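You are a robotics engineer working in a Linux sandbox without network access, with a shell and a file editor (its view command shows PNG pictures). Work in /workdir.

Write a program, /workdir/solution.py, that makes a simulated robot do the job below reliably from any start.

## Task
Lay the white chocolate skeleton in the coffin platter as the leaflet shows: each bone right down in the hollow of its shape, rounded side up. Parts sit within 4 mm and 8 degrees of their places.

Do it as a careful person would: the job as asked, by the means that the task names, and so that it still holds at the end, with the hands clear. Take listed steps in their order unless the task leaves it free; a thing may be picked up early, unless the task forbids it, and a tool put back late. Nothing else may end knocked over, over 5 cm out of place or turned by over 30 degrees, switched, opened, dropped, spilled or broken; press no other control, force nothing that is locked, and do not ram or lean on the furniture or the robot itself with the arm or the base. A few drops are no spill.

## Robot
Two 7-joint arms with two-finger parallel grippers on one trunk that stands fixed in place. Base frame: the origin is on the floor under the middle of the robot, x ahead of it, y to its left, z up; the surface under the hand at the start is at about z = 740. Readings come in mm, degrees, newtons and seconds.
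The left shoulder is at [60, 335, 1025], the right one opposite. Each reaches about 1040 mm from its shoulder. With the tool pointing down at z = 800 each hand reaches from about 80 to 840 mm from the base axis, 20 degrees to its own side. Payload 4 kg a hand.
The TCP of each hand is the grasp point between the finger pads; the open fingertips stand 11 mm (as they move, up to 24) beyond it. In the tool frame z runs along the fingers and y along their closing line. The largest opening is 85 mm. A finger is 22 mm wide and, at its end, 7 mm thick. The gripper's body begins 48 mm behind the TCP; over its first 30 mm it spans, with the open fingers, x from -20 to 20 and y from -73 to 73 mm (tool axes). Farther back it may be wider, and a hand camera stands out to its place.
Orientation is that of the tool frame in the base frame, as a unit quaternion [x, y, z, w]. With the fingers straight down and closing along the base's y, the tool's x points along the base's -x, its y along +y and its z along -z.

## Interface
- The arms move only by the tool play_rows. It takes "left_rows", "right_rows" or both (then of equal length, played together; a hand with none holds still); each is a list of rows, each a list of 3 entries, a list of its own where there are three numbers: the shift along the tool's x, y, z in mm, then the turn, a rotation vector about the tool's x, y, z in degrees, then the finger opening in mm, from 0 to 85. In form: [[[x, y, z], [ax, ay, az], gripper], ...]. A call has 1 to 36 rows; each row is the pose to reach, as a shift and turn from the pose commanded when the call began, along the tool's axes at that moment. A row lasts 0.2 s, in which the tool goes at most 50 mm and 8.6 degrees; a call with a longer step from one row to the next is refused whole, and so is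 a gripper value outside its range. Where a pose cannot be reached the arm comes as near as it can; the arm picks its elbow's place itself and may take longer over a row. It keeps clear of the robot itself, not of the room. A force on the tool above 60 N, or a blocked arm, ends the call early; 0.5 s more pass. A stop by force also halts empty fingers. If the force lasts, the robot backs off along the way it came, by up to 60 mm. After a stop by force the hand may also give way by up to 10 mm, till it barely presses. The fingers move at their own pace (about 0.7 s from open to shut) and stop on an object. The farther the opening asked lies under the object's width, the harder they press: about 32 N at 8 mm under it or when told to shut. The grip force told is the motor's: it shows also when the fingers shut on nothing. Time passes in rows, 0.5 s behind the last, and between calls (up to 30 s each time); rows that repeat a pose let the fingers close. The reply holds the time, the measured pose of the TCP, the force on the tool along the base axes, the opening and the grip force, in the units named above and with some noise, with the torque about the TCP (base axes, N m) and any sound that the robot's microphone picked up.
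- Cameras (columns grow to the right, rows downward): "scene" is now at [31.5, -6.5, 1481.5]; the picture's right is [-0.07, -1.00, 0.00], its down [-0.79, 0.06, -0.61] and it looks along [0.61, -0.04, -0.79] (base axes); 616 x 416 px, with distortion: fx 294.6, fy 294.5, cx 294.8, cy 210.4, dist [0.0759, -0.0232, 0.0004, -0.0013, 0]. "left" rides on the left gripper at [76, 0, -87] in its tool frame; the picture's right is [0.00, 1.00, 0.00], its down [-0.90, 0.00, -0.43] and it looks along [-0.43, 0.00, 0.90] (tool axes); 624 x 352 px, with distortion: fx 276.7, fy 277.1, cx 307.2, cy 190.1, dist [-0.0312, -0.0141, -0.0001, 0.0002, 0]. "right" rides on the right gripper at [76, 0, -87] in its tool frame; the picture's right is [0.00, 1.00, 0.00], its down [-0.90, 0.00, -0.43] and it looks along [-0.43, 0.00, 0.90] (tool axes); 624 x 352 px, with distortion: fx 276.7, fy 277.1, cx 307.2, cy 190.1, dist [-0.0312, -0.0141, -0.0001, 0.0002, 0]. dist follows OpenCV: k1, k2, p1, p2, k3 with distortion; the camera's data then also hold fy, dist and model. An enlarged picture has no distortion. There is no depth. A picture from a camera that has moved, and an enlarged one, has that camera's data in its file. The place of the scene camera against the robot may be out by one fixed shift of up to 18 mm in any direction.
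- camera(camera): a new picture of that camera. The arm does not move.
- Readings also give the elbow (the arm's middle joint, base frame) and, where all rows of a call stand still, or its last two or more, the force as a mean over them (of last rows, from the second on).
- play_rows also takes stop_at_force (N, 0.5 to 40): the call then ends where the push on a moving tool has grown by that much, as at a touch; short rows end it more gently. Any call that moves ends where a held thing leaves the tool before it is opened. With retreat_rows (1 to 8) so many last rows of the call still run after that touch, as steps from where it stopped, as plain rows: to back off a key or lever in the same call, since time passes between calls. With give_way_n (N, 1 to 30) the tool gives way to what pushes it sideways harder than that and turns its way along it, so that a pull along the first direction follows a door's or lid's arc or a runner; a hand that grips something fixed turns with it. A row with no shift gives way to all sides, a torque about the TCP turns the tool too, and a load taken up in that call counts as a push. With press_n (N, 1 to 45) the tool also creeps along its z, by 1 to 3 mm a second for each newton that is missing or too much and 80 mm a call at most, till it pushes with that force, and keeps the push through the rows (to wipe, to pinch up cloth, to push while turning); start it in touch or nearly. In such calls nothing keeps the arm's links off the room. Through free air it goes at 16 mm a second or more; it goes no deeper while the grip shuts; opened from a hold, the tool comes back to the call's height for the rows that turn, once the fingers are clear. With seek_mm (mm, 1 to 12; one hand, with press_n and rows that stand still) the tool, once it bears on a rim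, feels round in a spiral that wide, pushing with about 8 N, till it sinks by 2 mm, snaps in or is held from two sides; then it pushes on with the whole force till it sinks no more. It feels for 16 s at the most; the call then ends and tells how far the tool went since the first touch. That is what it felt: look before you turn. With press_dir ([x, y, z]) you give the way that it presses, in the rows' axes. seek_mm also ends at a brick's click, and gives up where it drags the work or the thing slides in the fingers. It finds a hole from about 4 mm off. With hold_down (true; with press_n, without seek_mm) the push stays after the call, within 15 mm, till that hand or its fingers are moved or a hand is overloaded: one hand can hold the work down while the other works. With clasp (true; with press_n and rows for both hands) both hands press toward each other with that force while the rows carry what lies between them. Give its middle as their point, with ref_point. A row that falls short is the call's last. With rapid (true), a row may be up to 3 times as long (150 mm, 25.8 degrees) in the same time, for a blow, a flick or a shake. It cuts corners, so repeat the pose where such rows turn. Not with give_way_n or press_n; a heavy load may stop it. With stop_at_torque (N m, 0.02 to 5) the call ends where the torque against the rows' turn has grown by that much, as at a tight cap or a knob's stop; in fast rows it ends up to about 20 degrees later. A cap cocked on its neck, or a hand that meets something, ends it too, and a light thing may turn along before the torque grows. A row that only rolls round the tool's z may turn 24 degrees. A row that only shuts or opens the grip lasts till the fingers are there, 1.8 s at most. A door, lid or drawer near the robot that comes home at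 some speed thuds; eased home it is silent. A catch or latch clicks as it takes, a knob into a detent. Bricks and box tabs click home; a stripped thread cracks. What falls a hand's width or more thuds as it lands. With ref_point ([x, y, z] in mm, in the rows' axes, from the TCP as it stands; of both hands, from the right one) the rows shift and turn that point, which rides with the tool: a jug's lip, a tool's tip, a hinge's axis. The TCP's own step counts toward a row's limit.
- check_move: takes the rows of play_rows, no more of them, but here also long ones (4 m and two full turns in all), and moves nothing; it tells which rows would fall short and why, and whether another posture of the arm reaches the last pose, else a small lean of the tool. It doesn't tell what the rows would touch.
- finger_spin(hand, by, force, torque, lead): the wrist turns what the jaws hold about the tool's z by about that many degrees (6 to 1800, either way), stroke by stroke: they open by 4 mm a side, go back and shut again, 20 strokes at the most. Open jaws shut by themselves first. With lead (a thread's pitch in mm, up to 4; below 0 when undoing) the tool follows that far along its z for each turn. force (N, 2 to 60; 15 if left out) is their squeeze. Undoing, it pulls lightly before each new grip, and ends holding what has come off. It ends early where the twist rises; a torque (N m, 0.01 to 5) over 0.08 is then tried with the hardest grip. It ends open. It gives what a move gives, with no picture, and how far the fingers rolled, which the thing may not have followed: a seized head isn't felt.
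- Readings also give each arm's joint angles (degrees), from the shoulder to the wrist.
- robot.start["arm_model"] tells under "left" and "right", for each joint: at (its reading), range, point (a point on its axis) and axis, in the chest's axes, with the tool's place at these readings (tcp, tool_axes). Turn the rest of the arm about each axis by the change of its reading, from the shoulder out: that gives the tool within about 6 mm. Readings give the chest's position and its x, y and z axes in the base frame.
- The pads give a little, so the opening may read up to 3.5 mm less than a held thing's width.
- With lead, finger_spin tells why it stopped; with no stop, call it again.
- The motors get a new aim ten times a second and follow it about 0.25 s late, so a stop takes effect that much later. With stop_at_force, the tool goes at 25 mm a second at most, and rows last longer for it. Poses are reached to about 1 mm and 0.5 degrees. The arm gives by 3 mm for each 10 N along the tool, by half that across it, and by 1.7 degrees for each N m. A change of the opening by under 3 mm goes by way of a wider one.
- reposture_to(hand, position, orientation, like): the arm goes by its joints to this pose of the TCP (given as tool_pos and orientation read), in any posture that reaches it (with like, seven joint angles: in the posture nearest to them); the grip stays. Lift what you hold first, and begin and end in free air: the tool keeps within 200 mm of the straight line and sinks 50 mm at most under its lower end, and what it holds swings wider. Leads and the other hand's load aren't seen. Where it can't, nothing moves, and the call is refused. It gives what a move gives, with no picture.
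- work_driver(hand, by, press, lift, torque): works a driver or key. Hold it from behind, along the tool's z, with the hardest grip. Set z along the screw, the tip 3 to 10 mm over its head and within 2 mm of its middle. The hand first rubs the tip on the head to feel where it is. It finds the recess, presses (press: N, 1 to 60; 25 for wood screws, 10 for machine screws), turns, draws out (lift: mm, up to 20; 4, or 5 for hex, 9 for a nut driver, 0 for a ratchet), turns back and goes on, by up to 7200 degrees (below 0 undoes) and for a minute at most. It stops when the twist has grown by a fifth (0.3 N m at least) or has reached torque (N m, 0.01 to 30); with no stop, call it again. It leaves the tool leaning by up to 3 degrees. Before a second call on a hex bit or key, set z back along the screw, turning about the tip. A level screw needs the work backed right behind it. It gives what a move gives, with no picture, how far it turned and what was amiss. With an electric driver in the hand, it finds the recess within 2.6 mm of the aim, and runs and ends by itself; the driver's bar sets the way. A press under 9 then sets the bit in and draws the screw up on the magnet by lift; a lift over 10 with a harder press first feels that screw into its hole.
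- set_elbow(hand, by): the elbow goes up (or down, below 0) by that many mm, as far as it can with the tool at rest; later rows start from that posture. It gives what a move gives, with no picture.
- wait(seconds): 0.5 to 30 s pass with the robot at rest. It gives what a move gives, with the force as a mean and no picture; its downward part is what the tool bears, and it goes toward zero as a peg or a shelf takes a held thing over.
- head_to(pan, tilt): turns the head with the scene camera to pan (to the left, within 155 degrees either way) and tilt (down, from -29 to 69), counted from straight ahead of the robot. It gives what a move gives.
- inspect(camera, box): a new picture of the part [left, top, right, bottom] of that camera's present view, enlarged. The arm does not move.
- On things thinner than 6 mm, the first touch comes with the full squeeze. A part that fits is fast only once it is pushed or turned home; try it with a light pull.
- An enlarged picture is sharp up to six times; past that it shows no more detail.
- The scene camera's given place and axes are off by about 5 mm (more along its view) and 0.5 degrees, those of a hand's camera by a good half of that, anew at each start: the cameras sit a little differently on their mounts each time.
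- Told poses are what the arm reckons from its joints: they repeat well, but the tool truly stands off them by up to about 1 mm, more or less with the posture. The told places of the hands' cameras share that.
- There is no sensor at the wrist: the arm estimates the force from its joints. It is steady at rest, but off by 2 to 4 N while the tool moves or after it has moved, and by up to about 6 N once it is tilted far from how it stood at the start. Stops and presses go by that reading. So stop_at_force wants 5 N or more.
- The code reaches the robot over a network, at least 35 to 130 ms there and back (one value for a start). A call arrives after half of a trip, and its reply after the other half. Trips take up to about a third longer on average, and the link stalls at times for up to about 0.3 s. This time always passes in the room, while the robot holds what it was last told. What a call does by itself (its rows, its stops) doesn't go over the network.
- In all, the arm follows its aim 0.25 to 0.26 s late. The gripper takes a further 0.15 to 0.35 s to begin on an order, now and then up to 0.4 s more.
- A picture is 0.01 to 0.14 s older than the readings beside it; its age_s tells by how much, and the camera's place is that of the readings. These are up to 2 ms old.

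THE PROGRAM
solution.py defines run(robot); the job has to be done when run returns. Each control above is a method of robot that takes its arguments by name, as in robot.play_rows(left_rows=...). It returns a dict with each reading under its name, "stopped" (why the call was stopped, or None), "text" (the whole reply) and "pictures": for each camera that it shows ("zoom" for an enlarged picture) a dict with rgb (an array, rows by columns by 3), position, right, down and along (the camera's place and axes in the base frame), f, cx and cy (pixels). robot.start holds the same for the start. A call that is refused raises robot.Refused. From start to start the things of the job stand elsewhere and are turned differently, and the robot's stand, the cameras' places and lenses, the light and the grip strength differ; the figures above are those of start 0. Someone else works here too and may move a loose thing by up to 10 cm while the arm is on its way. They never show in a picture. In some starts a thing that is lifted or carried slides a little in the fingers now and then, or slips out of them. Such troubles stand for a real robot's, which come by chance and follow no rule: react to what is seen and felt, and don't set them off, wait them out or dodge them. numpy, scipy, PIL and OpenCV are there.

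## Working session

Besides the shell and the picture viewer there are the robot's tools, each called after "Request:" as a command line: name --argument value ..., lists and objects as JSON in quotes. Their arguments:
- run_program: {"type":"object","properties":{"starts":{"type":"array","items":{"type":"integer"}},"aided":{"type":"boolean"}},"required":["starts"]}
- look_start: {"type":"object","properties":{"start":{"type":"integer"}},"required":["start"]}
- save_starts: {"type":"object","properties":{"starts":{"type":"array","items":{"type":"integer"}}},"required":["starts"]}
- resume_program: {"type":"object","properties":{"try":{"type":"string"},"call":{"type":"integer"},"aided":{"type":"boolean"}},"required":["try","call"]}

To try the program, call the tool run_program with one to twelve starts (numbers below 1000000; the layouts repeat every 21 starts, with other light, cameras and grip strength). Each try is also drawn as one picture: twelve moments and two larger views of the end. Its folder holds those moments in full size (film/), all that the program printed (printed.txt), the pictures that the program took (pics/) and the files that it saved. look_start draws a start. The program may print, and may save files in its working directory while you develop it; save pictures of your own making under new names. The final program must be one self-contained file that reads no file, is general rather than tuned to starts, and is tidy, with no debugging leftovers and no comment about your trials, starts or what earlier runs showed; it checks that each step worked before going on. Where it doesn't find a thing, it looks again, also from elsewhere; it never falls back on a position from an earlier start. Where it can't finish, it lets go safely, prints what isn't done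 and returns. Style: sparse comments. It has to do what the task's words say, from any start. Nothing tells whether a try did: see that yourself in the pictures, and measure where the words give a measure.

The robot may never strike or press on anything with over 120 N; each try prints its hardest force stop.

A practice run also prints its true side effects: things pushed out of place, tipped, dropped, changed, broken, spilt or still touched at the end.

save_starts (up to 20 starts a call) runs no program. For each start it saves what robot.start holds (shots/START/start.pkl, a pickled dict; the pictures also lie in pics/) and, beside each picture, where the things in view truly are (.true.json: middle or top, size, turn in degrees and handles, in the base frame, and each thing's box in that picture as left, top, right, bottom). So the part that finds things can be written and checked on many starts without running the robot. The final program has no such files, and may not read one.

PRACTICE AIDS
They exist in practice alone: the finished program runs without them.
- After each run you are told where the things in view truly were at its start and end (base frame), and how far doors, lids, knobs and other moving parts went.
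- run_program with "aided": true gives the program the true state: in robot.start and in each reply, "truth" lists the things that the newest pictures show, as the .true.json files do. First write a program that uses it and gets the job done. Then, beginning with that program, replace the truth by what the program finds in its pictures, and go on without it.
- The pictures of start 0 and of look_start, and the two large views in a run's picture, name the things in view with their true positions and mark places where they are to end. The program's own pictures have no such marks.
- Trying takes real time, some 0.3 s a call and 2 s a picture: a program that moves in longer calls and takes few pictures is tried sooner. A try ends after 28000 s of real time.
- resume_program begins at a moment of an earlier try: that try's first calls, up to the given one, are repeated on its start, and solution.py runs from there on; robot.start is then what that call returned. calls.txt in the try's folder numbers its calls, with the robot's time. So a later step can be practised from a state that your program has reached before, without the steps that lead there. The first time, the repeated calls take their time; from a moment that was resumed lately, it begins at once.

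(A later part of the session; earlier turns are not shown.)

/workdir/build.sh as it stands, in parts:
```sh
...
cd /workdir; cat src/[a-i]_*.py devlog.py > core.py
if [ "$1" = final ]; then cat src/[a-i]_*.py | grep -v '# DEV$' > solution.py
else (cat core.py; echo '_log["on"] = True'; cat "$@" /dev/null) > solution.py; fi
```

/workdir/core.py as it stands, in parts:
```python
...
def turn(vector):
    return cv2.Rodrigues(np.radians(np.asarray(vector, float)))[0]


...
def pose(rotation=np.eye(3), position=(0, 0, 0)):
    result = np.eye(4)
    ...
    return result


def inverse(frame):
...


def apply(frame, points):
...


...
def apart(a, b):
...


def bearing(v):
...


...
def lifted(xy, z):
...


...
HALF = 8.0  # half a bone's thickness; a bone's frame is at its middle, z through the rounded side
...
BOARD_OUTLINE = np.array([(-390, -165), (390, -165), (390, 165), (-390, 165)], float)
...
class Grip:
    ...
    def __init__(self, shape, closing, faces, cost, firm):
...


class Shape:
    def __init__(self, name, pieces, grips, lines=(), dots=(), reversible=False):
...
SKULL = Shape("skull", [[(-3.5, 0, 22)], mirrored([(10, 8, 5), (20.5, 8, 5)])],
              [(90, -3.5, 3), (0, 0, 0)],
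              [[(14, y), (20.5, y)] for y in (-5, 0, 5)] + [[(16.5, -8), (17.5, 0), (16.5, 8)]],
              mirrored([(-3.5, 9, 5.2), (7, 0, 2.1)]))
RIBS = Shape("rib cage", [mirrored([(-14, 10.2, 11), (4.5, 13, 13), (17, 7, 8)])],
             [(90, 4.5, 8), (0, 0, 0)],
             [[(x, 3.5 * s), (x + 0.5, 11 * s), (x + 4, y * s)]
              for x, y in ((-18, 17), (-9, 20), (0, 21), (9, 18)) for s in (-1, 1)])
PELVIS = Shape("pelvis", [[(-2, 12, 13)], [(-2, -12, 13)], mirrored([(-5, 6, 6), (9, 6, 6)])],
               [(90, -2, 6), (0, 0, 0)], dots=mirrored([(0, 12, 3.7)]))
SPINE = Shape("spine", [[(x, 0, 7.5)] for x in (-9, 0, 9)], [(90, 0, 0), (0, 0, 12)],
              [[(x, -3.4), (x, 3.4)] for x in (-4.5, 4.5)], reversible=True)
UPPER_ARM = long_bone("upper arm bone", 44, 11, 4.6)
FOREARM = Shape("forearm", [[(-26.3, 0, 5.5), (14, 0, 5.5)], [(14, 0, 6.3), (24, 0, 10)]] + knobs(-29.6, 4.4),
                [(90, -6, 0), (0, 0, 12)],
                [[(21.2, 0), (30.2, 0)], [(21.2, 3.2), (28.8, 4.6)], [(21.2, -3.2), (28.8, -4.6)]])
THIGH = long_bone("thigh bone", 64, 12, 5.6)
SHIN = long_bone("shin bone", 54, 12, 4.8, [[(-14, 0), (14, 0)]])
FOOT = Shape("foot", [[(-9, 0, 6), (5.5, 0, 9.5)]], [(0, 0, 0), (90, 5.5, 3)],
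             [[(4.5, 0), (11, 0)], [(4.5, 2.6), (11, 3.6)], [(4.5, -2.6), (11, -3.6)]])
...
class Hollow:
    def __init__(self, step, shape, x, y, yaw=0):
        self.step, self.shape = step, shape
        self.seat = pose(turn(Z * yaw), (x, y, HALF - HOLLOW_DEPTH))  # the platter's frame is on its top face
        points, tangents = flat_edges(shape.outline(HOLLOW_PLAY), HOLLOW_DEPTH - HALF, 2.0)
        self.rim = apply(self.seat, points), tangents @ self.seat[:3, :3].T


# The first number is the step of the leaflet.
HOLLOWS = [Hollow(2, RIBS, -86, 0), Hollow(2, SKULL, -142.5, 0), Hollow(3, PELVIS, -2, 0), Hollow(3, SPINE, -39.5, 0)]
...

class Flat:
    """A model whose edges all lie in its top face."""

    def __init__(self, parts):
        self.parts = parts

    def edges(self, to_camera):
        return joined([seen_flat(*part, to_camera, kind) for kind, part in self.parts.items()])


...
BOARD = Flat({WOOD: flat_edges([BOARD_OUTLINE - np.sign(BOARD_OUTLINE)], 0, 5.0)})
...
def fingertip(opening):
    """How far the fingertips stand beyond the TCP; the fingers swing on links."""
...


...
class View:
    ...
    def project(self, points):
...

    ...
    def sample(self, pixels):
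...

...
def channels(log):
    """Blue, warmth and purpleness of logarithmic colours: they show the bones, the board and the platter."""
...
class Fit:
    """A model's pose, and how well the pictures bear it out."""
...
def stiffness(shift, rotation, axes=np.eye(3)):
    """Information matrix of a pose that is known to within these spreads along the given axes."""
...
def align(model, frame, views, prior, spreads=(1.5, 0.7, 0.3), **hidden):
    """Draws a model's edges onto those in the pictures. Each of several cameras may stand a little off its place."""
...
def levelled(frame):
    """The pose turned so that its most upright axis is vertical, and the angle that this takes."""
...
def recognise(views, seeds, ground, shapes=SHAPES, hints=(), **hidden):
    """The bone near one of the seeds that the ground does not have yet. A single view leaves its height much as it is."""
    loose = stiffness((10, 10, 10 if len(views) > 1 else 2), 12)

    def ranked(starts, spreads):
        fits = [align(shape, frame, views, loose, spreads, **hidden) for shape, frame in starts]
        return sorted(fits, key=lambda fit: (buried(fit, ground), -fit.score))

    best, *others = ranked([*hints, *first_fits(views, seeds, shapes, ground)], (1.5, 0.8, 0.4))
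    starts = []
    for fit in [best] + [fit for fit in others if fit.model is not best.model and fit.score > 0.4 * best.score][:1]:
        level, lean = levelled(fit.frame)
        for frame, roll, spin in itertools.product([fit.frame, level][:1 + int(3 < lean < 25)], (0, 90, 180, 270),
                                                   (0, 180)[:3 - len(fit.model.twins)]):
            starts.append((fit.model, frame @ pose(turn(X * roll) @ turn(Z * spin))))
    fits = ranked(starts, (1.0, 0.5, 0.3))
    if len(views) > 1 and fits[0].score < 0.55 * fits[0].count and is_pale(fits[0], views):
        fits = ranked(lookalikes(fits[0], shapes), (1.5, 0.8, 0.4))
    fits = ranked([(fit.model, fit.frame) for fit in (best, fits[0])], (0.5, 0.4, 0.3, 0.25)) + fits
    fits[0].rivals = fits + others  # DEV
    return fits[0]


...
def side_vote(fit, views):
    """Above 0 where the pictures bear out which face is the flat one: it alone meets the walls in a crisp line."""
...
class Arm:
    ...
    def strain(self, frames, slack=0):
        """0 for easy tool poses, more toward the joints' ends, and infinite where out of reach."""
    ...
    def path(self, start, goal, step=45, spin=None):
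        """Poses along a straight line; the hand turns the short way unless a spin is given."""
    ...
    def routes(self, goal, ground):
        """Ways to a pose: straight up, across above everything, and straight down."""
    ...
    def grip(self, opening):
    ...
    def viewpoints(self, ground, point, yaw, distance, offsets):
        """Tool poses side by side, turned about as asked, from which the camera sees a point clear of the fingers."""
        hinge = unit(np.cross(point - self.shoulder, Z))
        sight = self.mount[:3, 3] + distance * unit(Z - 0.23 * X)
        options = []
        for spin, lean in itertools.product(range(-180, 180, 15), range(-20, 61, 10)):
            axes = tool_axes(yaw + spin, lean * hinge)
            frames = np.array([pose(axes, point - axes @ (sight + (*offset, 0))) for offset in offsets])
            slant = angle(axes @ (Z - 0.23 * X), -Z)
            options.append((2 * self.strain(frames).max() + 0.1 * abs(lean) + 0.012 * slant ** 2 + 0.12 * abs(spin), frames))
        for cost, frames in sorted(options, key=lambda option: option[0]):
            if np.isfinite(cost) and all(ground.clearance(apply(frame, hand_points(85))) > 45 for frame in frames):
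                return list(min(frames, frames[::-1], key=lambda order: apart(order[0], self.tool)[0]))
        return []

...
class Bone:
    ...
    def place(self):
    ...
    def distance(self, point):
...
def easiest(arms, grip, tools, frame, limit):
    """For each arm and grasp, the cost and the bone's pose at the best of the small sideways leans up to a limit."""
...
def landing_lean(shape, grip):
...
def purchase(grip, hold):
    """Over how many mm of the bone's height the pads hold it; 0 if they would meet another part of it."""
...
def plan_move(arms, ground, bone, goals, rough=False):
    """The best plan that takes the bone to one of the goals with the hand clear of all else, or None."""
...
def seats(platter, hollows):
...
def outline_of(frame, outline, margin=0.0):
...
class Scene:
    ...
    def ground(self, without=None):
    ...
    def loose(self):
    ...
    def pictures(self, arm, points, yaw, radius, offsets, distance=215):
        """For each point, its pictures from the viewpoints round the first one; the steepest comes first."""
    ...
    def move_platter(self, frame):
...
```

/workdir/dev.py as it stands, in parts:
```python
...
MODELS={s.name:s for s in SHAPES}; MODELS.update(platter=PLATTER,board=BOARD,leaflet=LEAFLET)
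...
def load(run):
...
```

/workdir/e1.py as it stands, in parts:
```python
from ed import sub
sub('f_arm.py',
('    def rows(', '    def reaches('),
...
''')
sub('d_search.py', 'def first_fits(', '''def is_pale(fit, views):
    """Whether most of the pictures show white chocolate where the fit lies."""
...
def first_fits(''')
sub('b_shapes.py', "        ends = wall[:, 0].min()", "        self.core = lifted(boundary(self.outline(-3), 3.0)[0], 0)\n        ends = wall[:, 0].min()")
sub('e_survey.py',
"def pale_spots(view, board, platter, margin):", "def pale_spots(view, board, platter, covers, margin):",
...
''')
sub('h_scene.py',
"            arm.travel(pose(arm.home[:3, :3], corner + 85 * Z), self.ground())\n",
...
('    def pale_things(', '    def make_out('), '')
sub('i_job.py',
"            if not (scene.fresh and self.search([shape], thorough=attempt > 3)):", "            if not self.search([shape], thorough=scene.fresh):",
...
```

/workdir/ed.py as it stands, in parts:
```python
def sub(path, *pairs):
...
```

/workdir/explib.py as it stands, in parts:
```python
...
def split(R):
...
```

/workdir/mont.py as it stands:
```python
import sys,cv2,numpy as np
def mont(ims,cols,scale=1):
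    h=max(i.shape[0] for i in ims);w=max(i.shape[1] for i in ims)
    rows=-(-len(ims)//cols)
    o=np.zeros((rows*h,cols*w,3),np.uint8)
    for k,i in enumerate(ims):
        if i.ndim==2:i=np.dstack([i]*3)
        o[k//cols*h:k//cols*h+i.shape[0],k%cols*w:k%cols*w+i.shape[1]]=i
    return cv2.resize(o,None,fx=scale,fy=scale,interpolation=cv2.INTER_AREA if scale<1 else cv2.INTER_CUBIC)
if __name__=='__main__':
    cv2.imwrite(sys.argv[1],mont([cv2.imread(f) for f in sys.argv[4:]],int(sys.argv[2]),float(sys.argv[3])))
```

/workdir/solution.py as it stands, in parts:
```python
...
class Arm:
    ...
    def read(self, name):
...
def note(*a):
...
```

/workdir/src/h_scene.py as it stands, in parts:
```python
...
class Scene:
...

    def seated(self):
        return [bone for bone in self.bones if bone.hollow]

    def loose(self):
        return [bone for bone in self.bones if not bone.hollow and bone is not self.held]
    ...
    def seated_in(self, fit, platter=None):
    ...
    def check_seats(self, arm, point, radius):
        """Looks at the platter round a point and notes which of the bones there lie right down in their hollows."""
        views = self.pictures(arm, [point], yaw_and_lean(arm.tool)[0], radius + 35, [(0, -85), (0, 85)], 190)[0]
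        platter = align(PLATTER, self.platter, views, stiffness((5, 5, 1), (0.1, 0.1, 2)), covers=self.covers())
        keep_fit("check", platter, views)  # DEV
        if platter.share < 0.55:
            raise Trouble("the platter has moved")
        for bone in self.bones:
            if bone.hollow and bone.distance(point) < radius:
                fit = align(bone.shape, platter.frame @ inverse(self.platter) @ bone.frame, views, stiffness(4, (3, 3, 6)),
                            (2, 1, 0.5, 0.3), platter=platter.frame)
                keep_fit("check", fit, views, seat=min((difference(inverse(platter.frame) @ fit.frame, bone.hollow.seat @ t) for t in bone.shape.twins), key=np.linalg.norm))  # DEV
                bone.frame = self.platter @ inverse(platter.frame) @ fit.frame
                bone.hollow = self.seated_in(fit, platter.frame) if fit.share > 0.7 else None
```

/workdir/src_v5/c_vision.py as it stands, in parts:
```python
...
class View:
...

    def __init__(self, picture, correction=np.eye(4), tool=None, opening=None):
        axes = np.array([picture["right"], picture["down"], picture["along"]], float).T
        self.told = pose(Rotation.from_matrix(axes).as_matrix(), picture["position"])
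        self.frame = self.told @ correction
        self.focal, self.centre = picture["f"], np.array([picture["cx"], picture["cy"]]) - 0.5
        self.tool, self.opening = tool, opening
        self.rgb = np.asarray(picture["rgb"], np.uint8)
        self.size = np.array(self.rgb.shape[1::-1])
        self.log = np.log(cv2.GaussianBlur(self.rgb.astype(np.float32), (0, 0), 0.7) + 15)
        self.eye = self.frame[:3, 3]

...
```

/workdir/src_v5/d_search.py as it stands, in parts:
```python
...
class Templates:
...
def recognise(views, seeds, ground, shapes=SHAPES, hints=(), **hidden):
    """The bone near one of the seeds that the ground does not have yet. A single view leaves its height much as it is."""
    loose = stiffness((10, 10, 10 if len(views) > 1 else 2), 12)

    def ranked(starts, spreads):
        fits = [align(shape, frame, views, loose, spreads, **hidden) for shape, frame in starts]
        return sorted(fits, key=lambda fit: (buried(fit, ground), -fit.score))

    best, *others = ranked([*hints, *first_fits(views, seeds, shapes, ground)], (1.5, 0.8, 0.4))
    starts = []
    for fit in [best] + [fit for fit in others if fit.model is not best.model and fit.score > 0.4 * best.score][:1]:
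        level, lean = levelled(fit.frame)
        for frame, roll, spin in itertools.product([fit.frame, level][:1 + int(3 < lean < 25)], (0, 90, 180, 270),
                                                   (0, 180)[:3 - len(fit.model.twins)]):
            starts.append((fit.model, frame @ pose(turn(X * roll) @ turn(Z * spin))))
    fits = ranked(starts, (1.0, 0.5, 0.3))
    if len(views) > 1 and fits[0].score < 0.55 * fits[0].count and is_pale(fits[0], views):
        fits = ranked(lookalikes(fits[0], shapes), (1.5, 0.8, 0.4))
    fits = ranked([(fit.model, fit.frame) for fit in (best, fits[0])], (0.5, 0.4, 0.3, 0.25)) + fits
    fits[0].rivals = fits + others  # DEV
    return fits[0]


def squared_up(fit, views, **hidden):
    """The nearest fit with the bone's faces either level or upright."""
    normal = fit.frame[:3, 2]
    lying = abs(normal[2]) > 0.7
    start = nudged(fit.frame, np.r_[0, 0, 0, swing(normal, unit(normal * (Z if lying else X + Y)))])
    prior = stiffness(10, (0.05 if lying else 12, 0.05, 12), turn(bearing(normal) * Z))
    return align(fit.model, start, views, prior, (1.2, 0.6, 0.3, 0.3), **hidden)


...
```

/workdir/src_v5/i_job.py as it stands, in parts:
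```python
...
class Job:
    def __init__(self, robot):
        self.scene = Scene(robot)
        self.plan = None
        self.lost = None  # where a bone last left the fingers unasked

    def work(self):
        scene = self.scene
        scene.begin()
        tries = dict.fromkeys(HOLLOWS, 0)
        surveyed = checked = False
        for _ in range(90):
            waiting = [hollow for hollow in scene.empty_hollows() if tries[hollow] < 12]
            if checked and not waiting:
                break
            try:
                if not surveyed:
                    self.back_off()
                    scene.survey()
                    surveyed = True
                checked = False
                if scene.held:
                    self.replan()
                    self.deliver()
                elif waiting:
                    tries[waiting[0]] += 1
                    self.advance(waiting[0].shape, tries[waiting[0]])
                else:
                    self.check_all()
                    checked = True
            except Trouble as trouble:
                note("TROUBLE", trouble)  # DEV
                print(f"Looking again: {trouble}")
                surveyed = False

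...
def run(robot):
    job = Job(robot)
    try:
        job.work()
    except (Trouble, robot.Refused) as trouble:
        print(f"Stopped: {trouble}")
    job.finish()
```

```bash
cd /workdir; python3 odd.py '015*' | grep -v -E "FIT (slid|recognise)|REFUSED check" | cut -c1-175; ls runs/015_start42 runs/015_start42/film; ls runs/015_start42/pics | tail -20 | tr '\n' ' '
```

```text
== runs/015_start42
77 c44 unwind right [-86.1 13.5 -60.4 107.6 12.5 66.1 61.1]
397 c200 FIT examine [60, 62, 58] upper arm bone [514.3 192. 759.8] yaw 147.3 tilt 0.0 score 310/340 share 0.93 vote 1.74
865 c512 FIT pregrasp [137] shin bone [797.8 319.9 760. ] yaw -112.8 tilt 0.0 score -93/157 share 0.16 step [0.55 0.08 0. -0. -0.01 -0.76]
865 c512 TROUBLE the shin bone has moved
989 c598 FIT held [161] foot [627.5 -206.4 790.5] yaw -179.1 tilt 0.5 score 61/90 share 0.87 step [2.82 -0.25 0.01 0.06 -0.43 -0.86]
== runs/015_start43
666 c412 left play 15 [498.47 -44.24 813.31] [69.23 91.04 7.29 -0.47 0.07 11.37] ...stopped in row 11 (left hand): the held thing left the tool; the commanded pose is now the
666 c412 TROUBLE stopped in row 11 (left hand): the held thing left the tool; the commanded pose is now the measured one
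706 c440 FIT held [120] shin bone [497.1 -43.3 790.3] yaw -169.2 tilt 0.5 score 89/93 share 0.97 step [-2.55 0.15 -0.05 -0.02 -0.42 0.13]
740 c465 FIT pregrasp [126] foot [678.3 -299.2 760. ] yaw 149.9 tilt 0.0 score -50/105 share 0.18 step [0.21 -0.26 -0. -0. -0. -0.14]
740 c465 TROUBLE the foot has moved
== runs/015_start44
730 c463 FIT pregrasp [126] shin bone [851. 216.7 748. ] yaw 16.5 tilt 0.0 score -68/157 share 0.22 step [-0.33 0.18 0. 0.01 0.01 0.23]
730 c463 TROUBLE the shin bone has moved
== runs/015_start45
4 c1 unwind left [83.2 -12.2 111.3 110.4 12.3 65.8 63.3]
804 c496 right play 25 [722.24 -159.45 815.58] [95.96 -26.95 7.62 4.32 2.59 -127.5 ...stopped in row 4 (right hand): the held thing left the tool; the commanded pose is now th
804 c496 TROUBLE stopped in row 4 (right hand): the held thing left the tool; the commanded pose is now the measured one
== runs/015_start46
55 c44 unwind right [-89.5 15.5 -66.1 107.6 15.3 66.8 58.2]
264 c138 FIT held [46] pelvis [651.6 -40.5 790.9] yaw -89.8 tilt 0.1 score 133/143 share 0.94 step [1.77 0.26 0.07 0.01 -0.11 -0.03]
673 c413 FIT examine [116, 115, 117] thigh bone [827.2 -338.1 756.8] yaw -159.9 tilt 17.6 score 456/435 share 0.99 2nd 317 vote 1.87
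== runs/015_start47
368 c186 right play 19 [435.45 -45.99 791.11] [-0.15 -0.81 -0.81 0.2 0.1 0.23] ...stopped in row 19 (right hand): the held thing left the tool; the commanded pose is now th
368 c186 TROUBLE stopped in row 19 (right hand): the held thing left the tool; the commanded pose is now the measured one
785 c422 left play 4 [436.98 -13.06 794.96] [0.12 -0.14 -0.36 0.11 0.04 0.21] ...stopped in row 4 (left hand): the held thing left the tool; the commanded pose is now the 
785 c422 TROUBLE the forearm did not come up
1203 c673 FIT held [182] foot [429. -6.1 773.2] yaw 58.8 tilt 19.6 score 2/93 share 0.56 step [-0.59 -0.5 -0.01 -0.05 0.48 1.55]
== runs/015_start48
220 c118 unwind right [-93.7 19.9 -75.2 107.4 20.7 68.6 51.6]
468 c269 unwind right [-90.3 16.2 -68. 107.6 16.4 67.1 56.5]
== runs/015_start49
263 c129 FIT pregrasp [42] pelvis [681.1 272.1 760. ] yaw 81.8 tilt 0.0 score -76/140 share 0.11 step [0.4 -0.17 -0. -0. -0.01 -0.11]
263 c129 TROUBLE the pelvis has moved
789 c430 FIT pregrasp [130] thigh bone [613.6 139.8 760. ] yaw 81.3 tilt 0.0 score 149/136 share 1.0 step [-0.3 -1.63 -0.01 -0.02 0.01 -0.08]
== runs/015_start50
== runs/015_start51
30 c24 unwind left [-95.6 25.1 -82.1 107.3 26.3 71. 45.2]
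310 c158 FIT examine [49, 51, 47] shin bone [567. -440.2 748.4] yaw 179.6 tilt 0.0 score 225/487 share 0.73 vote 7.6
322 c161 FIT pregrasp [52] spine [567. -387.4 760.1] yaw -62.4 tilt 0.0 score -43/96 share 0.2 step [0.02 -0.07 0. 0. 0. -0.17]
322 c161 TROUBLE the spine has moved
497 c256 FIT held [82] upper arm bone [430.1 3.9 771. ] yaw 0.3 tilt 0.4 score -13/82 share 0.45 step [-0.16 0.25 0.03 -0.01 0.33 -0.4 ]
runs/015_start42:
calls.txt
dbg.txt
film
film.png
pics
printed.txt
solution.py
views.pkl

runs/015_start42/film:
00_0s.png
01_38s.png
02_63s.png
03_99s.png
04_130s.png
05_187s.png
06_238s.png
07_341s.png
08_423s.png
09_594s.png
10_700s.png
11_817s.png
657_zoom.json 657_zoom.png 660_zoom.json 660_zoom.png 665_zoom.json 665_zoom.png 668_zoom.json 668_zoom.png 673_zoom.json 673_zoom.png 676_zoom.json 676_zoom.png 679_zoom.json 679_zoom.png 682_zoom.json 682_zoom.png 685_zoom.json 685_zoom.png 688_zoom.json 688_zoom.png 
```

View /workdir/runs/015_start47/film.png

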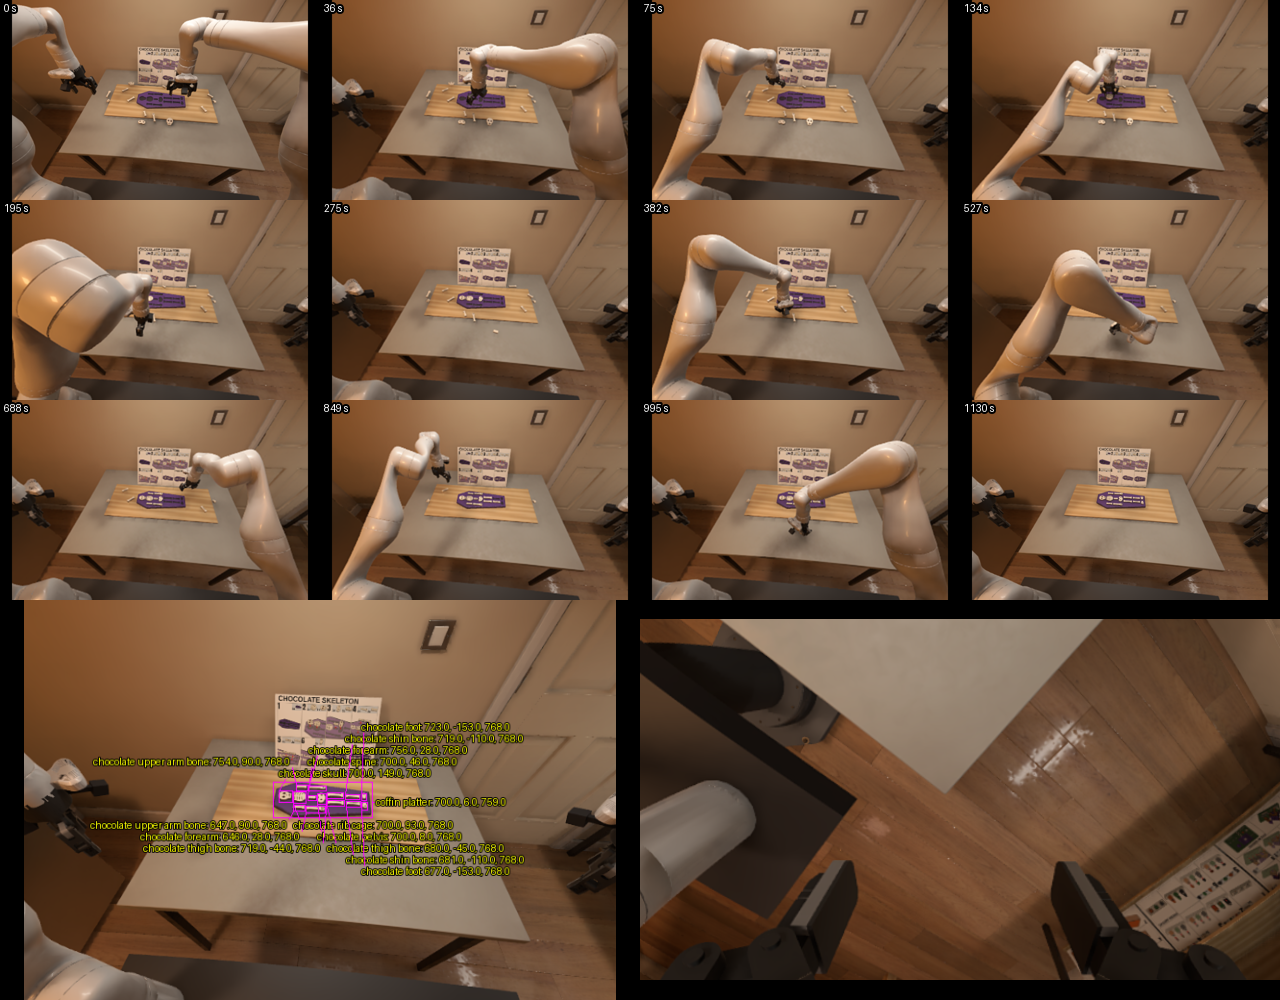

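```bash
cd /workdir; cat > ends.py <<'E'
# ends.py GLOB : close pictures of the finished platter (from the program's last check)
import sys,glob,cv2,numpy as np
from mont import mont
ims=[]
for d in sorted(glob.glob('runs/'+sys.argv[1])):
    p=sorted(glob.glob(d+'/pics/*_zoom.png'),key=lambda s:int(s.split('/')[-1].split('_')[0]))[-8:]
    for k in (0,3,4):
        i=cv2.imread(p[k]); i=i[:,80:-80].copy(); cv2.putText(i,d.split('start')[1],(4,22),0,.8,(255,255,0),2); ims.append(i)
cv2.imwrite('pics/ends.png',mont(ims,6,.7))
E
python3 ends.py '015*'
cat > t17.py <<'E'
from t10 import *
import sys,glob,os,collections
R=collections.defaultdict(list)
for d in sorted(sum((glob.glob('runs/'+g) for g in sys.argv[1:]),[])):
    V,F=load(os.path.basename(d))
    for f in F:
        if f['tag']=='check' and f['name']!='platter':
            vs=[V[k] for k in f['views']]; g=Fit(MODELS[f['name']],f['frame'],[],None)
            R[f['name']].append((round(float(side_vote(g,vs)),1),d[-2:],f['views'][0]))
for k,v in R.items(): print(k,len(v),sorted(v)[:4],np.median([x[0] for x in v]))
E
python3 t17.py '015*'
```

```text
rib cage 20 [(6.0, '44', 160), (6.7, '46', 33), (7.0, '49', 30), (7.1, '47', 34)] 8.55
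skull 20 [(4.6, '51', 37), (4.9, '45', 34), (4.9, '48', 141), (5.1, '47', 202)] 7.550000000000001
pelvis 20 [(4.2, '51', 44), (4.5, '46', 47), (6.9, '50', 142), (7.2, '46', 162)] 9.149999999999999
spine 20 [(3.7, '50', 61), (4.6, '51', 69), (4.9, '47', 78), (5.3, '42', 166)] 5.8
upper arm bone 40 [(2.2, '45', 62), (2.2, '47', 95), (3.3, '44', 160), (3.4, '50', 75)] 6.199999999999999
forearm 40 [(4.3, '45', 77), (4.4, '47', 133), (4.9, '51', 102), (5.1, '43', 149)] 7.45
thigh bone 40 [(4.2, '45', 90), (6.7, '45', 83), (6.8, '51', 109), (7.1, '47', 206)] 9.5
shin bone 60 [(2.1, '48', 120), (2.4, '49', 153), (4.8, '48', 145), (5.7, '44', 164)] 8.649999999999999
foot 40 [(1.6, '50', 138), (1.7, '45', 116), (1.8, '44', 157), (1.8, '48', 148)] 3.25
```

View /workdir/pics/ends.png

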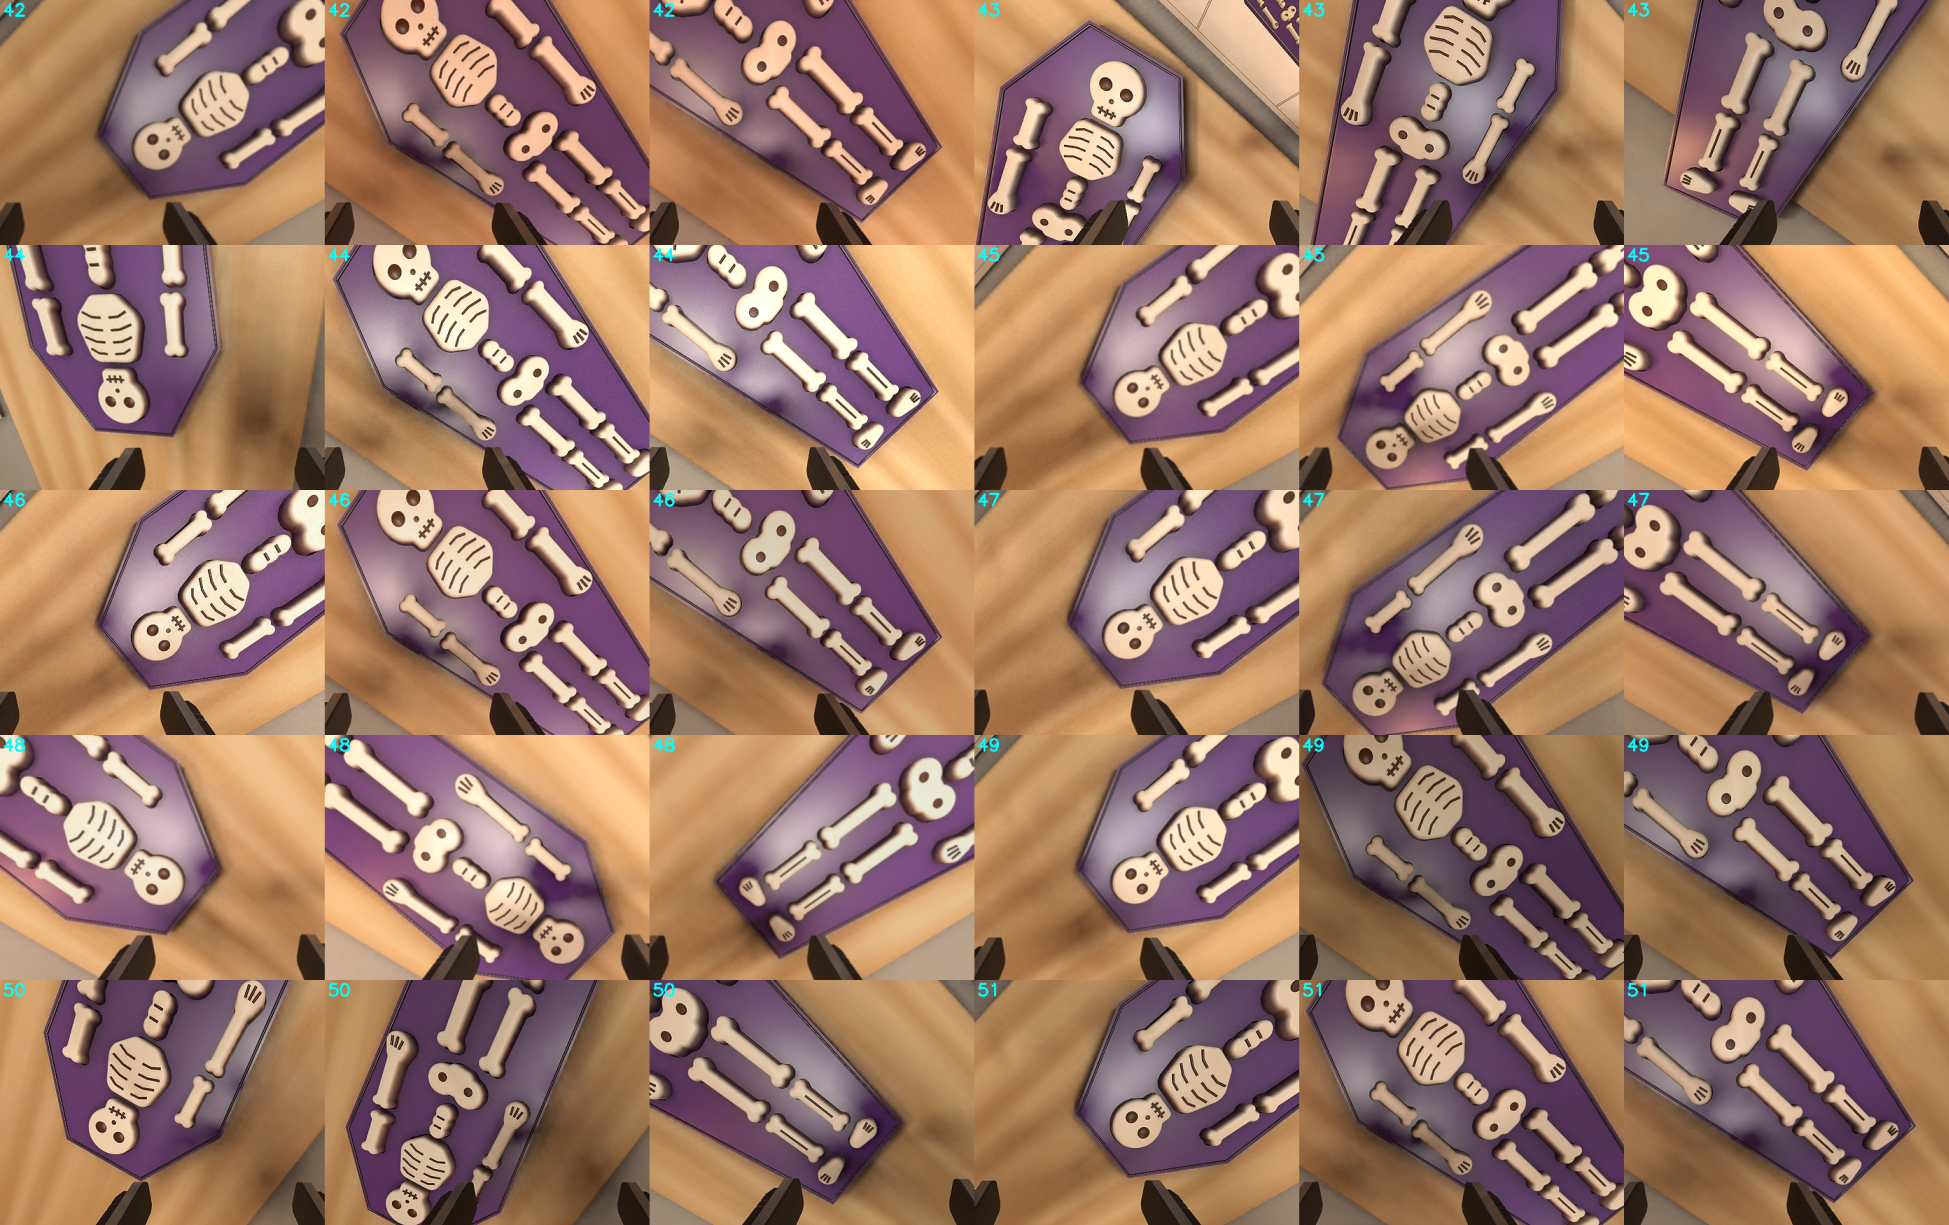

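```bash
cd /workdir; cat > e2.py <<'E'
from ed import sub
sub('h_scene.py',
'''                bone.hollow = self.seated_in(fit, platter.frame) if fit.share > 0.7 else None
''','''                upright = fit.share > 0.7 and side_vote(fit, views) >= 0
                bone.hollow = self.seated_in(fit, platter.frame) if upright else None
''',
'''    def seated(self):
        return [bone for bone in self.bones if bone.hollow]

''','')
sub('d_search.py',
('    fits = ranked([(fit.model, fit.frame) for fit in (best, fits[0])]','\n\ndef squared_up'),
'''    others += fits  # DEV
    fits = ranked([(fit.model, fit.frame) for fit in (best, fits[0])], (0.5, 0.4, 0.3, 0.25))
    fits[0].rivals = fits + others  # DEV
    return fits[0]
''')
sub('c_vision.py',
'correction=np.eye(4), tool=None, opening=None):','correction=np.eye(4)):',
'self.tool, self.opening = tool, opening','self.tool = self.opening = None  # of the hand that carries the camera')
sub('i_job.py',
'''        self.plan = None
        self.lost''','''        self.setbacks = Trouble, robot.Refused, ValueError, cv2.error  # the last two: a picture gave no usable fit
        self.plan = None
        self.lost''',
'''            except Trouble as trouble:
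                note("TROUBLE"''','''            except self.setbacks as trouble:
                note("TROUBLE"''',
'''                except Trouble as trouble:
                    print(f"The {arm.side}''','''                except self.setbacks as trouble:
                    print(f"The {arm.side}''',
'except (Trouble, robot.Refused) as trouble:','except job.setbacks as trouble:')
E
python3 e2.py; ./build.sh final; cat > lint.py <<'E'
import ast,re,collections
src=open('solution.py').read(); tree=ast.parse(src)
loads=collections.Counter()
for n in ast.walk(tree):
    if isinstance(n,ast.Name) and isinstance(n.ctx,ast.Load): loads[n.id]+=1
    if isinstance(n,ast.Attribute) and isinstance(n.ctx,ast.Load): loads['.'+n.attr]+=1
for n in ast.walk(tree):
    if isinstance(n,(ast.FunctionDef,ast.ClassDef)) and not loads[n.name] and not loads['.'+n.name] and n.name not in('run','__init__'): print('unused def',n.name)
    if isinstance(n,ast.Attribute) and isinstance(n.ctx,ast.Store) and not loads['.'+n.attr]: print('unused attr',n.attr,n.lineno)
    if isinstance(n,(ast.Import,ast.ImportFrom)):
        for a in n.names:
            if not loads[a.asname or a.name]: print('unused import',a.name)
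    if isinstance(n,ast.FunctionDef):
        L={m.id for m in ast.walk(n) if isinstance(m,ast.Name) and isinstance(m.ctx,ast.Load)}
        S={m.id for m in ast.walk(n) if isinstance(m,ast.Name) and isinstance(m.ctx,ast.Store)}|{a.arg for a in n.args.args}
        if S-L-{'_','self'}: print('unused local',n.name,S-L-{'_','self'})
for n in tree.body:
    if isinstance(n,ast.Assign):
        for m in ast.walk(n.targets[0]):
            if isinstance(m,ast.Name) and not loads[m.id]: print('unused const',m.id)
import builtins
defined={m.id for m in ast.walk(tree) if isinstance(m,ast.Name) and isinstance(m.ctx,ast.Store)}|{m.name for m in ast.walk(tree) if isinstance(m,(ast.FunctionDef,ast.ClassDef,ast.ExceptHandler))}|{m.arg for m in ast.walk(tree) if isinstance(m,ast.arg)}|{a.asname or a.name for a in ast.walk(tree) if isinstance(a,ast.alias)}|set(dir(builtins))
print('undefined',[k for k in loads if loads[k] and k[0]!='.' and k not in defined])
for i,l in enumerate(src.split('\n'),1):
    if len(l)>120: print(i,len(l),l)
print(len(src.split('\n')),'lines')
E
python3 lint.py
```

```text
unused attr step 268
undefined []
625 126             for shift, roll, spin in itertools.product({longer, -longer}, range(0, 360, 45), (0, 180)[:3 - len(shape.twins)]):
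630 122     """The bone near one of the seeds that the ground does not have yet. A single view leaves its height much as it is."""
696 122             inner, outer = (channels(view.sample(view.project(apply(turned, lifted(ring, 0)) + shifts[:, None])))[channel]
989 123             easy = (route for route in self.routes(goal, ground) if np.isfinite(self.strain(np.array(route), slack)).all())
1024 125             options.append((2 * self.strain(frames).max() + 0.1 * abs(lean) + 0.012 * slant ** 2 + 0.12 * abs(spin), frames))
1123 124         tools = np.array([pose(np.column_stack([np.cross(closing, z), closing, z]), grip.middle - fingertip(grip.width) * z)
1170 126                 entries[key] = depth, 0 if depth is None else purchase(grip, inverse(tool @ pose(position=(aside, 0, depth))))
1189 122         costs, ends = easiest([plan.arm], plan.grip, inverse(plan.hold)[None], goal.frame, landing_lean(shape, plan.grip))
1310 124             corner = min(outline_of(self.board, BOARD_OUTLINE, -40), key=lambda point: np.linalg.norm(point - arm.shoulder))
1416 123         self.move_platter(before if apart(fit.frame, before)[0] < 1.5 and apart(fit.frame, before)[1] < 0.5 else fit.frame)
1483 128             over = align(fit.model, fit.frame @ pose(turn(180 * X)), views, stiffness(2, 0.5), (0.6, 0.3), platter=self.platter)
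1494 122         near = sorted((bone for bone in self.loose() if bone.distance(point) < 70), key=lambda bone: bone.distance(point))
1498 130         self.board = align(BOARD, self.board, pictures[0], stiffness((0.3, 0.3, 0.01), 0.003), (2, 1), covers=self.covers()).frame
1509 122         unseen = [old for old in near if old.distance(point) > 1 and all(bone.distance(old.place) > 25 for bone in found)]
1523 121         """Tries the shapes all round a point, also on top of other bones; returns where one of them lies, if it does."""
1545 123                 fit = align(bone.shape, platter.frame @ inverse(self.platter) @ bone.frame, views, stiffness(4, (3, 3, 6)),
1631 125             upright = Bone(shape, pose(turn(bearing(bone.frame[:3, 0]) * Z), (*bone.frame[:2, 3], scene.board[2, 3] + HALF)))
1684 128         attitudes = [(levelled(planned)[0][:3, :3], 0), (planned[:3, :3], 15), (levelled(plan.pick @ plan.hold)[0][:3, :3], 40)]
1779 123             areas = apply(scene.board, np.array([(x, y, 6) for x in range(-455, 456, 130) for y in range(-195, 196, 130)]))
1826 lines
```

```bash
cd /workdir; cat > e2.py <<'E'
from ed import sub
sub('b_shapes.py',
'''    def __init__(self, step, shape, x, y, yaw=0):
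        self.step, self.shape = step, shape
''','''    def __init__(self, shape, x, y, yaw=0):
        self.shape = shape
''',
('# The first number is the step','\n\nclass Flat'),
'''# In the order of the leaflet's steps.
HOLLOWS = [Hollow(RIBS, -86, 0), Hollow(SKULL, -142.5, 0), Hollow(PELVIS, -2, 0), Hollow(SPINE, -39.5, 0)]
HOLLOWS += [Hollow(shape, x, side * y, side * yaw)
            for shape, x, y, yaw in [(UPPER_ARM, -84, 53, 0), (FOREARM, -22, 55, 0), (THIGH, 51, 19, 0),
                                     (SHIN, 116, 19, 0), (FOOT, 159, 22.5, 90)] for side in (1, -1)]
''')
sub('d_search.py',
'''            for shift, roll, spin in itertools.product({longer, -longer}, range(0, 360, 45), (0, 180)[:3 - len(shape.twins)]):
''','''            spins = (0,) if shape.reversible else (0, 180)
            for shift, roll, spin in itertools.product({longer, -longer}, range(0, 360, 45), spins):
''',
'"""The bone near one of the seeds that the ground does not have yet. A single view leaves its height much as it is."""',
'"""The bone near one of the seeds that the ground does not have yet. A single view hardly tells its height."""',
'''        for frame, roll, spin in itertools.product([fit.frame, level][:1 + int(3 < lean < 25)], (0, 90, 180, 270),
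                                                   (0, 180)[:3 - len(fit.model.twins)]):
''','''        frames = [fit.frame, level] if 3 < lean < 25 else [fit.frame]
        spins = (0,) if fit.model.reversible else (0, 180)
        for frame, roll, spin in itertools.product(frames, (0, 90, 180, 270), spins):
''')
sub('e_survey.py',
'''            inner, outer = (channels(view.sample(view.project(apply(turned, lifted(ring, 0)) + shifts[:, None])))[channel]
                            for ring in (points - band, points + band))
''','''            rings = (apply(turned, lifted(points + side * band, 0)) + shifts[:, None] for side in (-1, 1))
            inner, outer = (channels(view.sample(view.project(ring)))[channel] for ring in rings)
''')
sub('f_arm.py',
'''            easy = (route for route in self.routes(goal, ground) if np.isfinite(self.strain(np.array(route), slack)).all())
''','''            easy = (route for route in self.routes(goal, ground) if self.strain(np.array(route), slack).max() < np.inf)
''',
'''            options.append((2 * self.strain(frames).max() + 0.1 * abs(lean) + 0.012 * slant ** 2 + 0.12 * abs(spin), frames))
''','''            cost = 2 * self.strain(frames).max() + 0.1 * abs(lean) + 0.012 * slant ** 2 + 0.12 * abs(spin)
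            options.append((cost, frames))
''')
sub('g_plan.py',
'''        tools = np.array([pose(np.column_stack([np.cross(closing, z), closing, z]), grip.middle - fingertip(grip.width) * z)
                          for z in fingers])
''','''        tools = np.array([pose(np.column_stack([np.cross(closing, z), closing, z]),
                               grip.middle - fingertip(grip.width) * z) for z in fingers])
''',
'''                entries[key] = depth, 0 if depth is None else purchase(grip, inverse(tool @ pose(position=(aside, 0, depth))))
''','''                held = 0 if depth is None else purchase(grip, inverse(tool @ pose(position=(aside, 0, depth))))
                entries[key] = depth, held
''',
'''    options = []
    for goal in goals:
        costs, ends = easiest([plan.arm], plan.grip, inverse(plan.hold)[None], goal.frame, landing_lean(shape, plan.grip))
''','''    options, lean = [], landing_lean(shape, plan.grip)
    for goal in goals:
        costs, ends = easiest([plan.arm], plan.grip, inverse(plan.hold)[None], goal.frame, lean)
''')
sub('h_scene.py',
'''            corner = min(outline_of(self.board, BOARD_OUTLINE, -40), key=lambda point: np.linalg.norm(point - arm.shoulder))
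''','''            corners = outline_of(self.board, BOARD_OUTLINE, -40)
            corner = min(corners, key=lambda point: np.linalg.norm(point - arm.shoulder))
''',
'''        self.move_platter(before if apart(fit.frame, before)[0] < 1.5 and apart(fit.frame, before)[1] < 0.5 else fit.frame)
''','''        shift, spin = apart(fit.frame, before)
        self.move_platter(before if shift < 1.5 and spin < 0.5 else fit.frame)
''',
'''            over = align(fit.model, fit.frame @ pose(turn(180 * X)), views, stiffness(2, 0.5), (0.6, 0.3), platter=self.platter)
''','''            over = align(fit.model, fit.frame @ pose(turn(180 * X)), views, stiffness(2, 0.5), (0.6, 0.3),
                         platter=self.platter)
''',
'''        near = sorted((bone for bone in self.loose() if bone.distance(point) < 70), key=lambda bone: bone.distance(point))
''','''        near = [bone for bone in self.loose() if bone.distance(point) < 70]
        near.sort(key=lambda bone: bone.distance(point))
''',
'''        self.board = align(BOARD, self.board, pictures[0], stiffness((0.3, 0.3, 0.01), 0.003), (2, 1), covers=self.covers()).frame
''','''        self.board = align(BOARD, self.board, pictures[0], stiffness((0.3, 0.3, 0.01), 0.003), (2, 1),
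                           covers=self.covers()).frame
''',
'''        unseen = [old for old in near if old.distance(point) > 1 and all(bone.distance(old.place) > 25 for bone in found)]
''','''        unseen = [old for old in near
                  if old.distance(point) > 1 and all(bone.distance(old.place) > 25 for bone in found)]
''',
'returns where one of them lies, if it does."""','returns where one lies, if one does."""',
'''                fit = align(bone.shape, platter.frame @ inverse(self.platter) @ bone.frame, views, stiffness(4, (3, 3, 6)),
                            (2, 1, 0.5, 0.3), platter=platter.frame)
''','''                fit = align(bone.shape, platter.frame @ inverse(self.platter) @ bone.frame, views,
                            stiffness(4, (3, 3, 6)), (2, 1, 0.5, 0.3), platter=platter.frame)
''')
sub('i_job.py',
'''            upright = Bone(shape, pose(turn(bearing(bone.frame[:3, 0]) * Z), (*bone.frame[:2, 3], scene.board[2, 3] + HALF)))
            plan = plan_move(scene.arms, scene.ground(bone), upright, seats(scene.platter, hollows))
''','''            upright = pose(turn(bearing(bone.frame[:3, 0]) * Z), (*bone.place[:2], scene.board[2, 3] + HALF))
            plan = plan_move(scene.arms, scene.ground(bone), Bone(shape, upright), seats(scene.platter, hollows))
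''',
'''        attitudes = [(levelled(planned)[0][:3, :3], 0), (planned[:3, :3], 15), (levelled(plan.pick @ plan.hold)[0][:3, :3], 40)]
''','''        attitudes = [(levelled(planned)[0][:3, :3], 0), (planned[:3, :3], 15),
                     (levelled(plan.pick @ plan.hold)[0][:3, :3], 40)]
''',
'''            areas = apply(scene.board, np.array([(x, y, 6) for x in range(-455, 456, 130) for y in range(-195, 196, 130)]))
            hidden = scene.platter if scene.leaflet is None else scene.leaflet
            areas = sorted(areas, key=''','''            grid = np.array([(x, y, 6) for x in range(-455, 456, 130) for y in range(-195, 196, 130)])
            hidden = scene.platter if scene.leaflet is None else scene.leaflet
            areas = sorted(apply(scene.board, grid), key=''')
E
python3 e2.py; sed -i "s/| grep -v '# DEV\$' > solution.py/| grep -v '# DEV\$' | python3 -c 'import sys; print(sys.stdin.read().rstrip())' > solution.py/" build.sh; ./build.sh final; python3 lint.py; grep -n -E "#" solution.py | cut -c1-150; tail -3 solution.py; ./build.sh lim2.py; rm -rf src_v6; cp -r src src_v6; rm -rf runs/00[5-9]* runs/012*
cat > meas.py <<'E'
# meas.py < pasted "truly, at the end" lines
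import sys,re,numpy as np
from core import *
for l in sys.stdin:
    T=re.findall(r'([a-z ]+) middle \[([^\]]*)\], turned (\S+)',l)
    if not T: continue
    T=[(n.strip(),np.array(p.split(','),float),float(y)) for n,p,y in T]; P=pose(turn(T[0][2]*Z),T[0][1]+7*Z); e=[]
    for n,p,y in T:
        if 'choc' in n: e.append(min((apart(pose(turn(y*Z),p),P@h.seat@t) for h in HOLLOWS if n.endswith(h.shape.name) for t in h.shape.twins),key=sum))
    print(len(e),np.max(e,0).round(1))
E
```

```text
undefined []
1792 121             areas = sorted(apply(scene.board, grid), key=lambda area: np.linalg.norm((area - hidden[:3, 3]) * (2, 1, 0)))
1837 lines
15:# ---------------------------------------------------------------- poses
83:# ---------------------------------------------------------------- shapes of the kit
85:HALF = 8.0  # half a bone's thickness; a bone's frame is at its middle, z through the rounded side
86:PROFILE = [(-8, 1.15), (-6, 0), (5.5, 0), (6.45, 0.2), (7.25, 0.8), (7.8, 1.65), (8, 2.7)]  # height, inset
92:OUTLINE, MARK, CREASE, RIM, BORDER, WOOD, PAPER = range(7)  # kinds of edge
242:# Each has its convex pieces, its firm grips (heading, place, cost) and the dark marks on its rounded side.
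269:        self.seat = pose(turn(Z * yaw), (x, y, HALF - HOLLOW_DEPTH))  # the platter's frame is on its top face
274:# In the order of the leaflet's steps.
314:# ---------------------------------------------------------------- pictures
324:        self.tool = self.opening = None  # of the hand that carries the camera
472:# ---------------------------------------------------------------- recognising a bone
474:CELL, WAYS, SPAN, SLIDE = 1.5, 16, 25, 7  # mm to a cell, edge directions, half a template and search range in cells
684:# ---------------------------------------------------------------- finding things on the table
808:# ---------------------------------------------------------------- arms
812:TIP = 20 * Z  # about where a bone is held, in the tool frame
875:        self.aim, self.opening = self.measured(), 85.0  # as commanded
878:        self.correction = np.eye(4)  # of the camera on its mount
879:        self.offset = np.zeros(3)  # of the tool as the pictures place it, against its readings
880:        self.load = np.zeros((0, 3))  # points of a held bone, in the tool frame
881:        self.unreached = []  # tool poses that the arm found no way to
1063:# ---------------------------------------------------------------- choosing a grasp
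1066:ROLLS = np.array([0, -0.5, 0.5, -1, 1])  # as parts of the most that is allowed
1074:        self.failed = []  # tool poses from which it could not be taken
1094:        self.hold = hold  # the bone in the tool frame
1095:        self.pick, self.place = pick, place  # tool poses
1271:# ---------------------------------------------------------------- what the robot knows of the table
1274:ON_LEVEL = stiffness((5, 5, 0.02), (0.01, 0.01, 2))  # a thing that can only slide and turn
1287:        self.leads = []  # pale spots that the head could not make out
1288:        self.blanks = []  # places where a hand found nothing
1327:        if arm.read("joint angles")[5] < 0 and not len(arm.load):  # the wrist has flipped over
1562:# ---------------------------------------------------------------- the job
1565:SQUEEZE = 5.0  # how far under a bone's width the fingers are told to go
1571:        self.setbacks = Trouble, robot.Refused, ValueError, cv2.error  # the last two: a picture gave no usable fit
1573:        self.lost = None  # where a bone last left the fingers unasked
    except job.setbacks as trouble:
        print(f"Stopped: {trouble}")
    job.finish()
```

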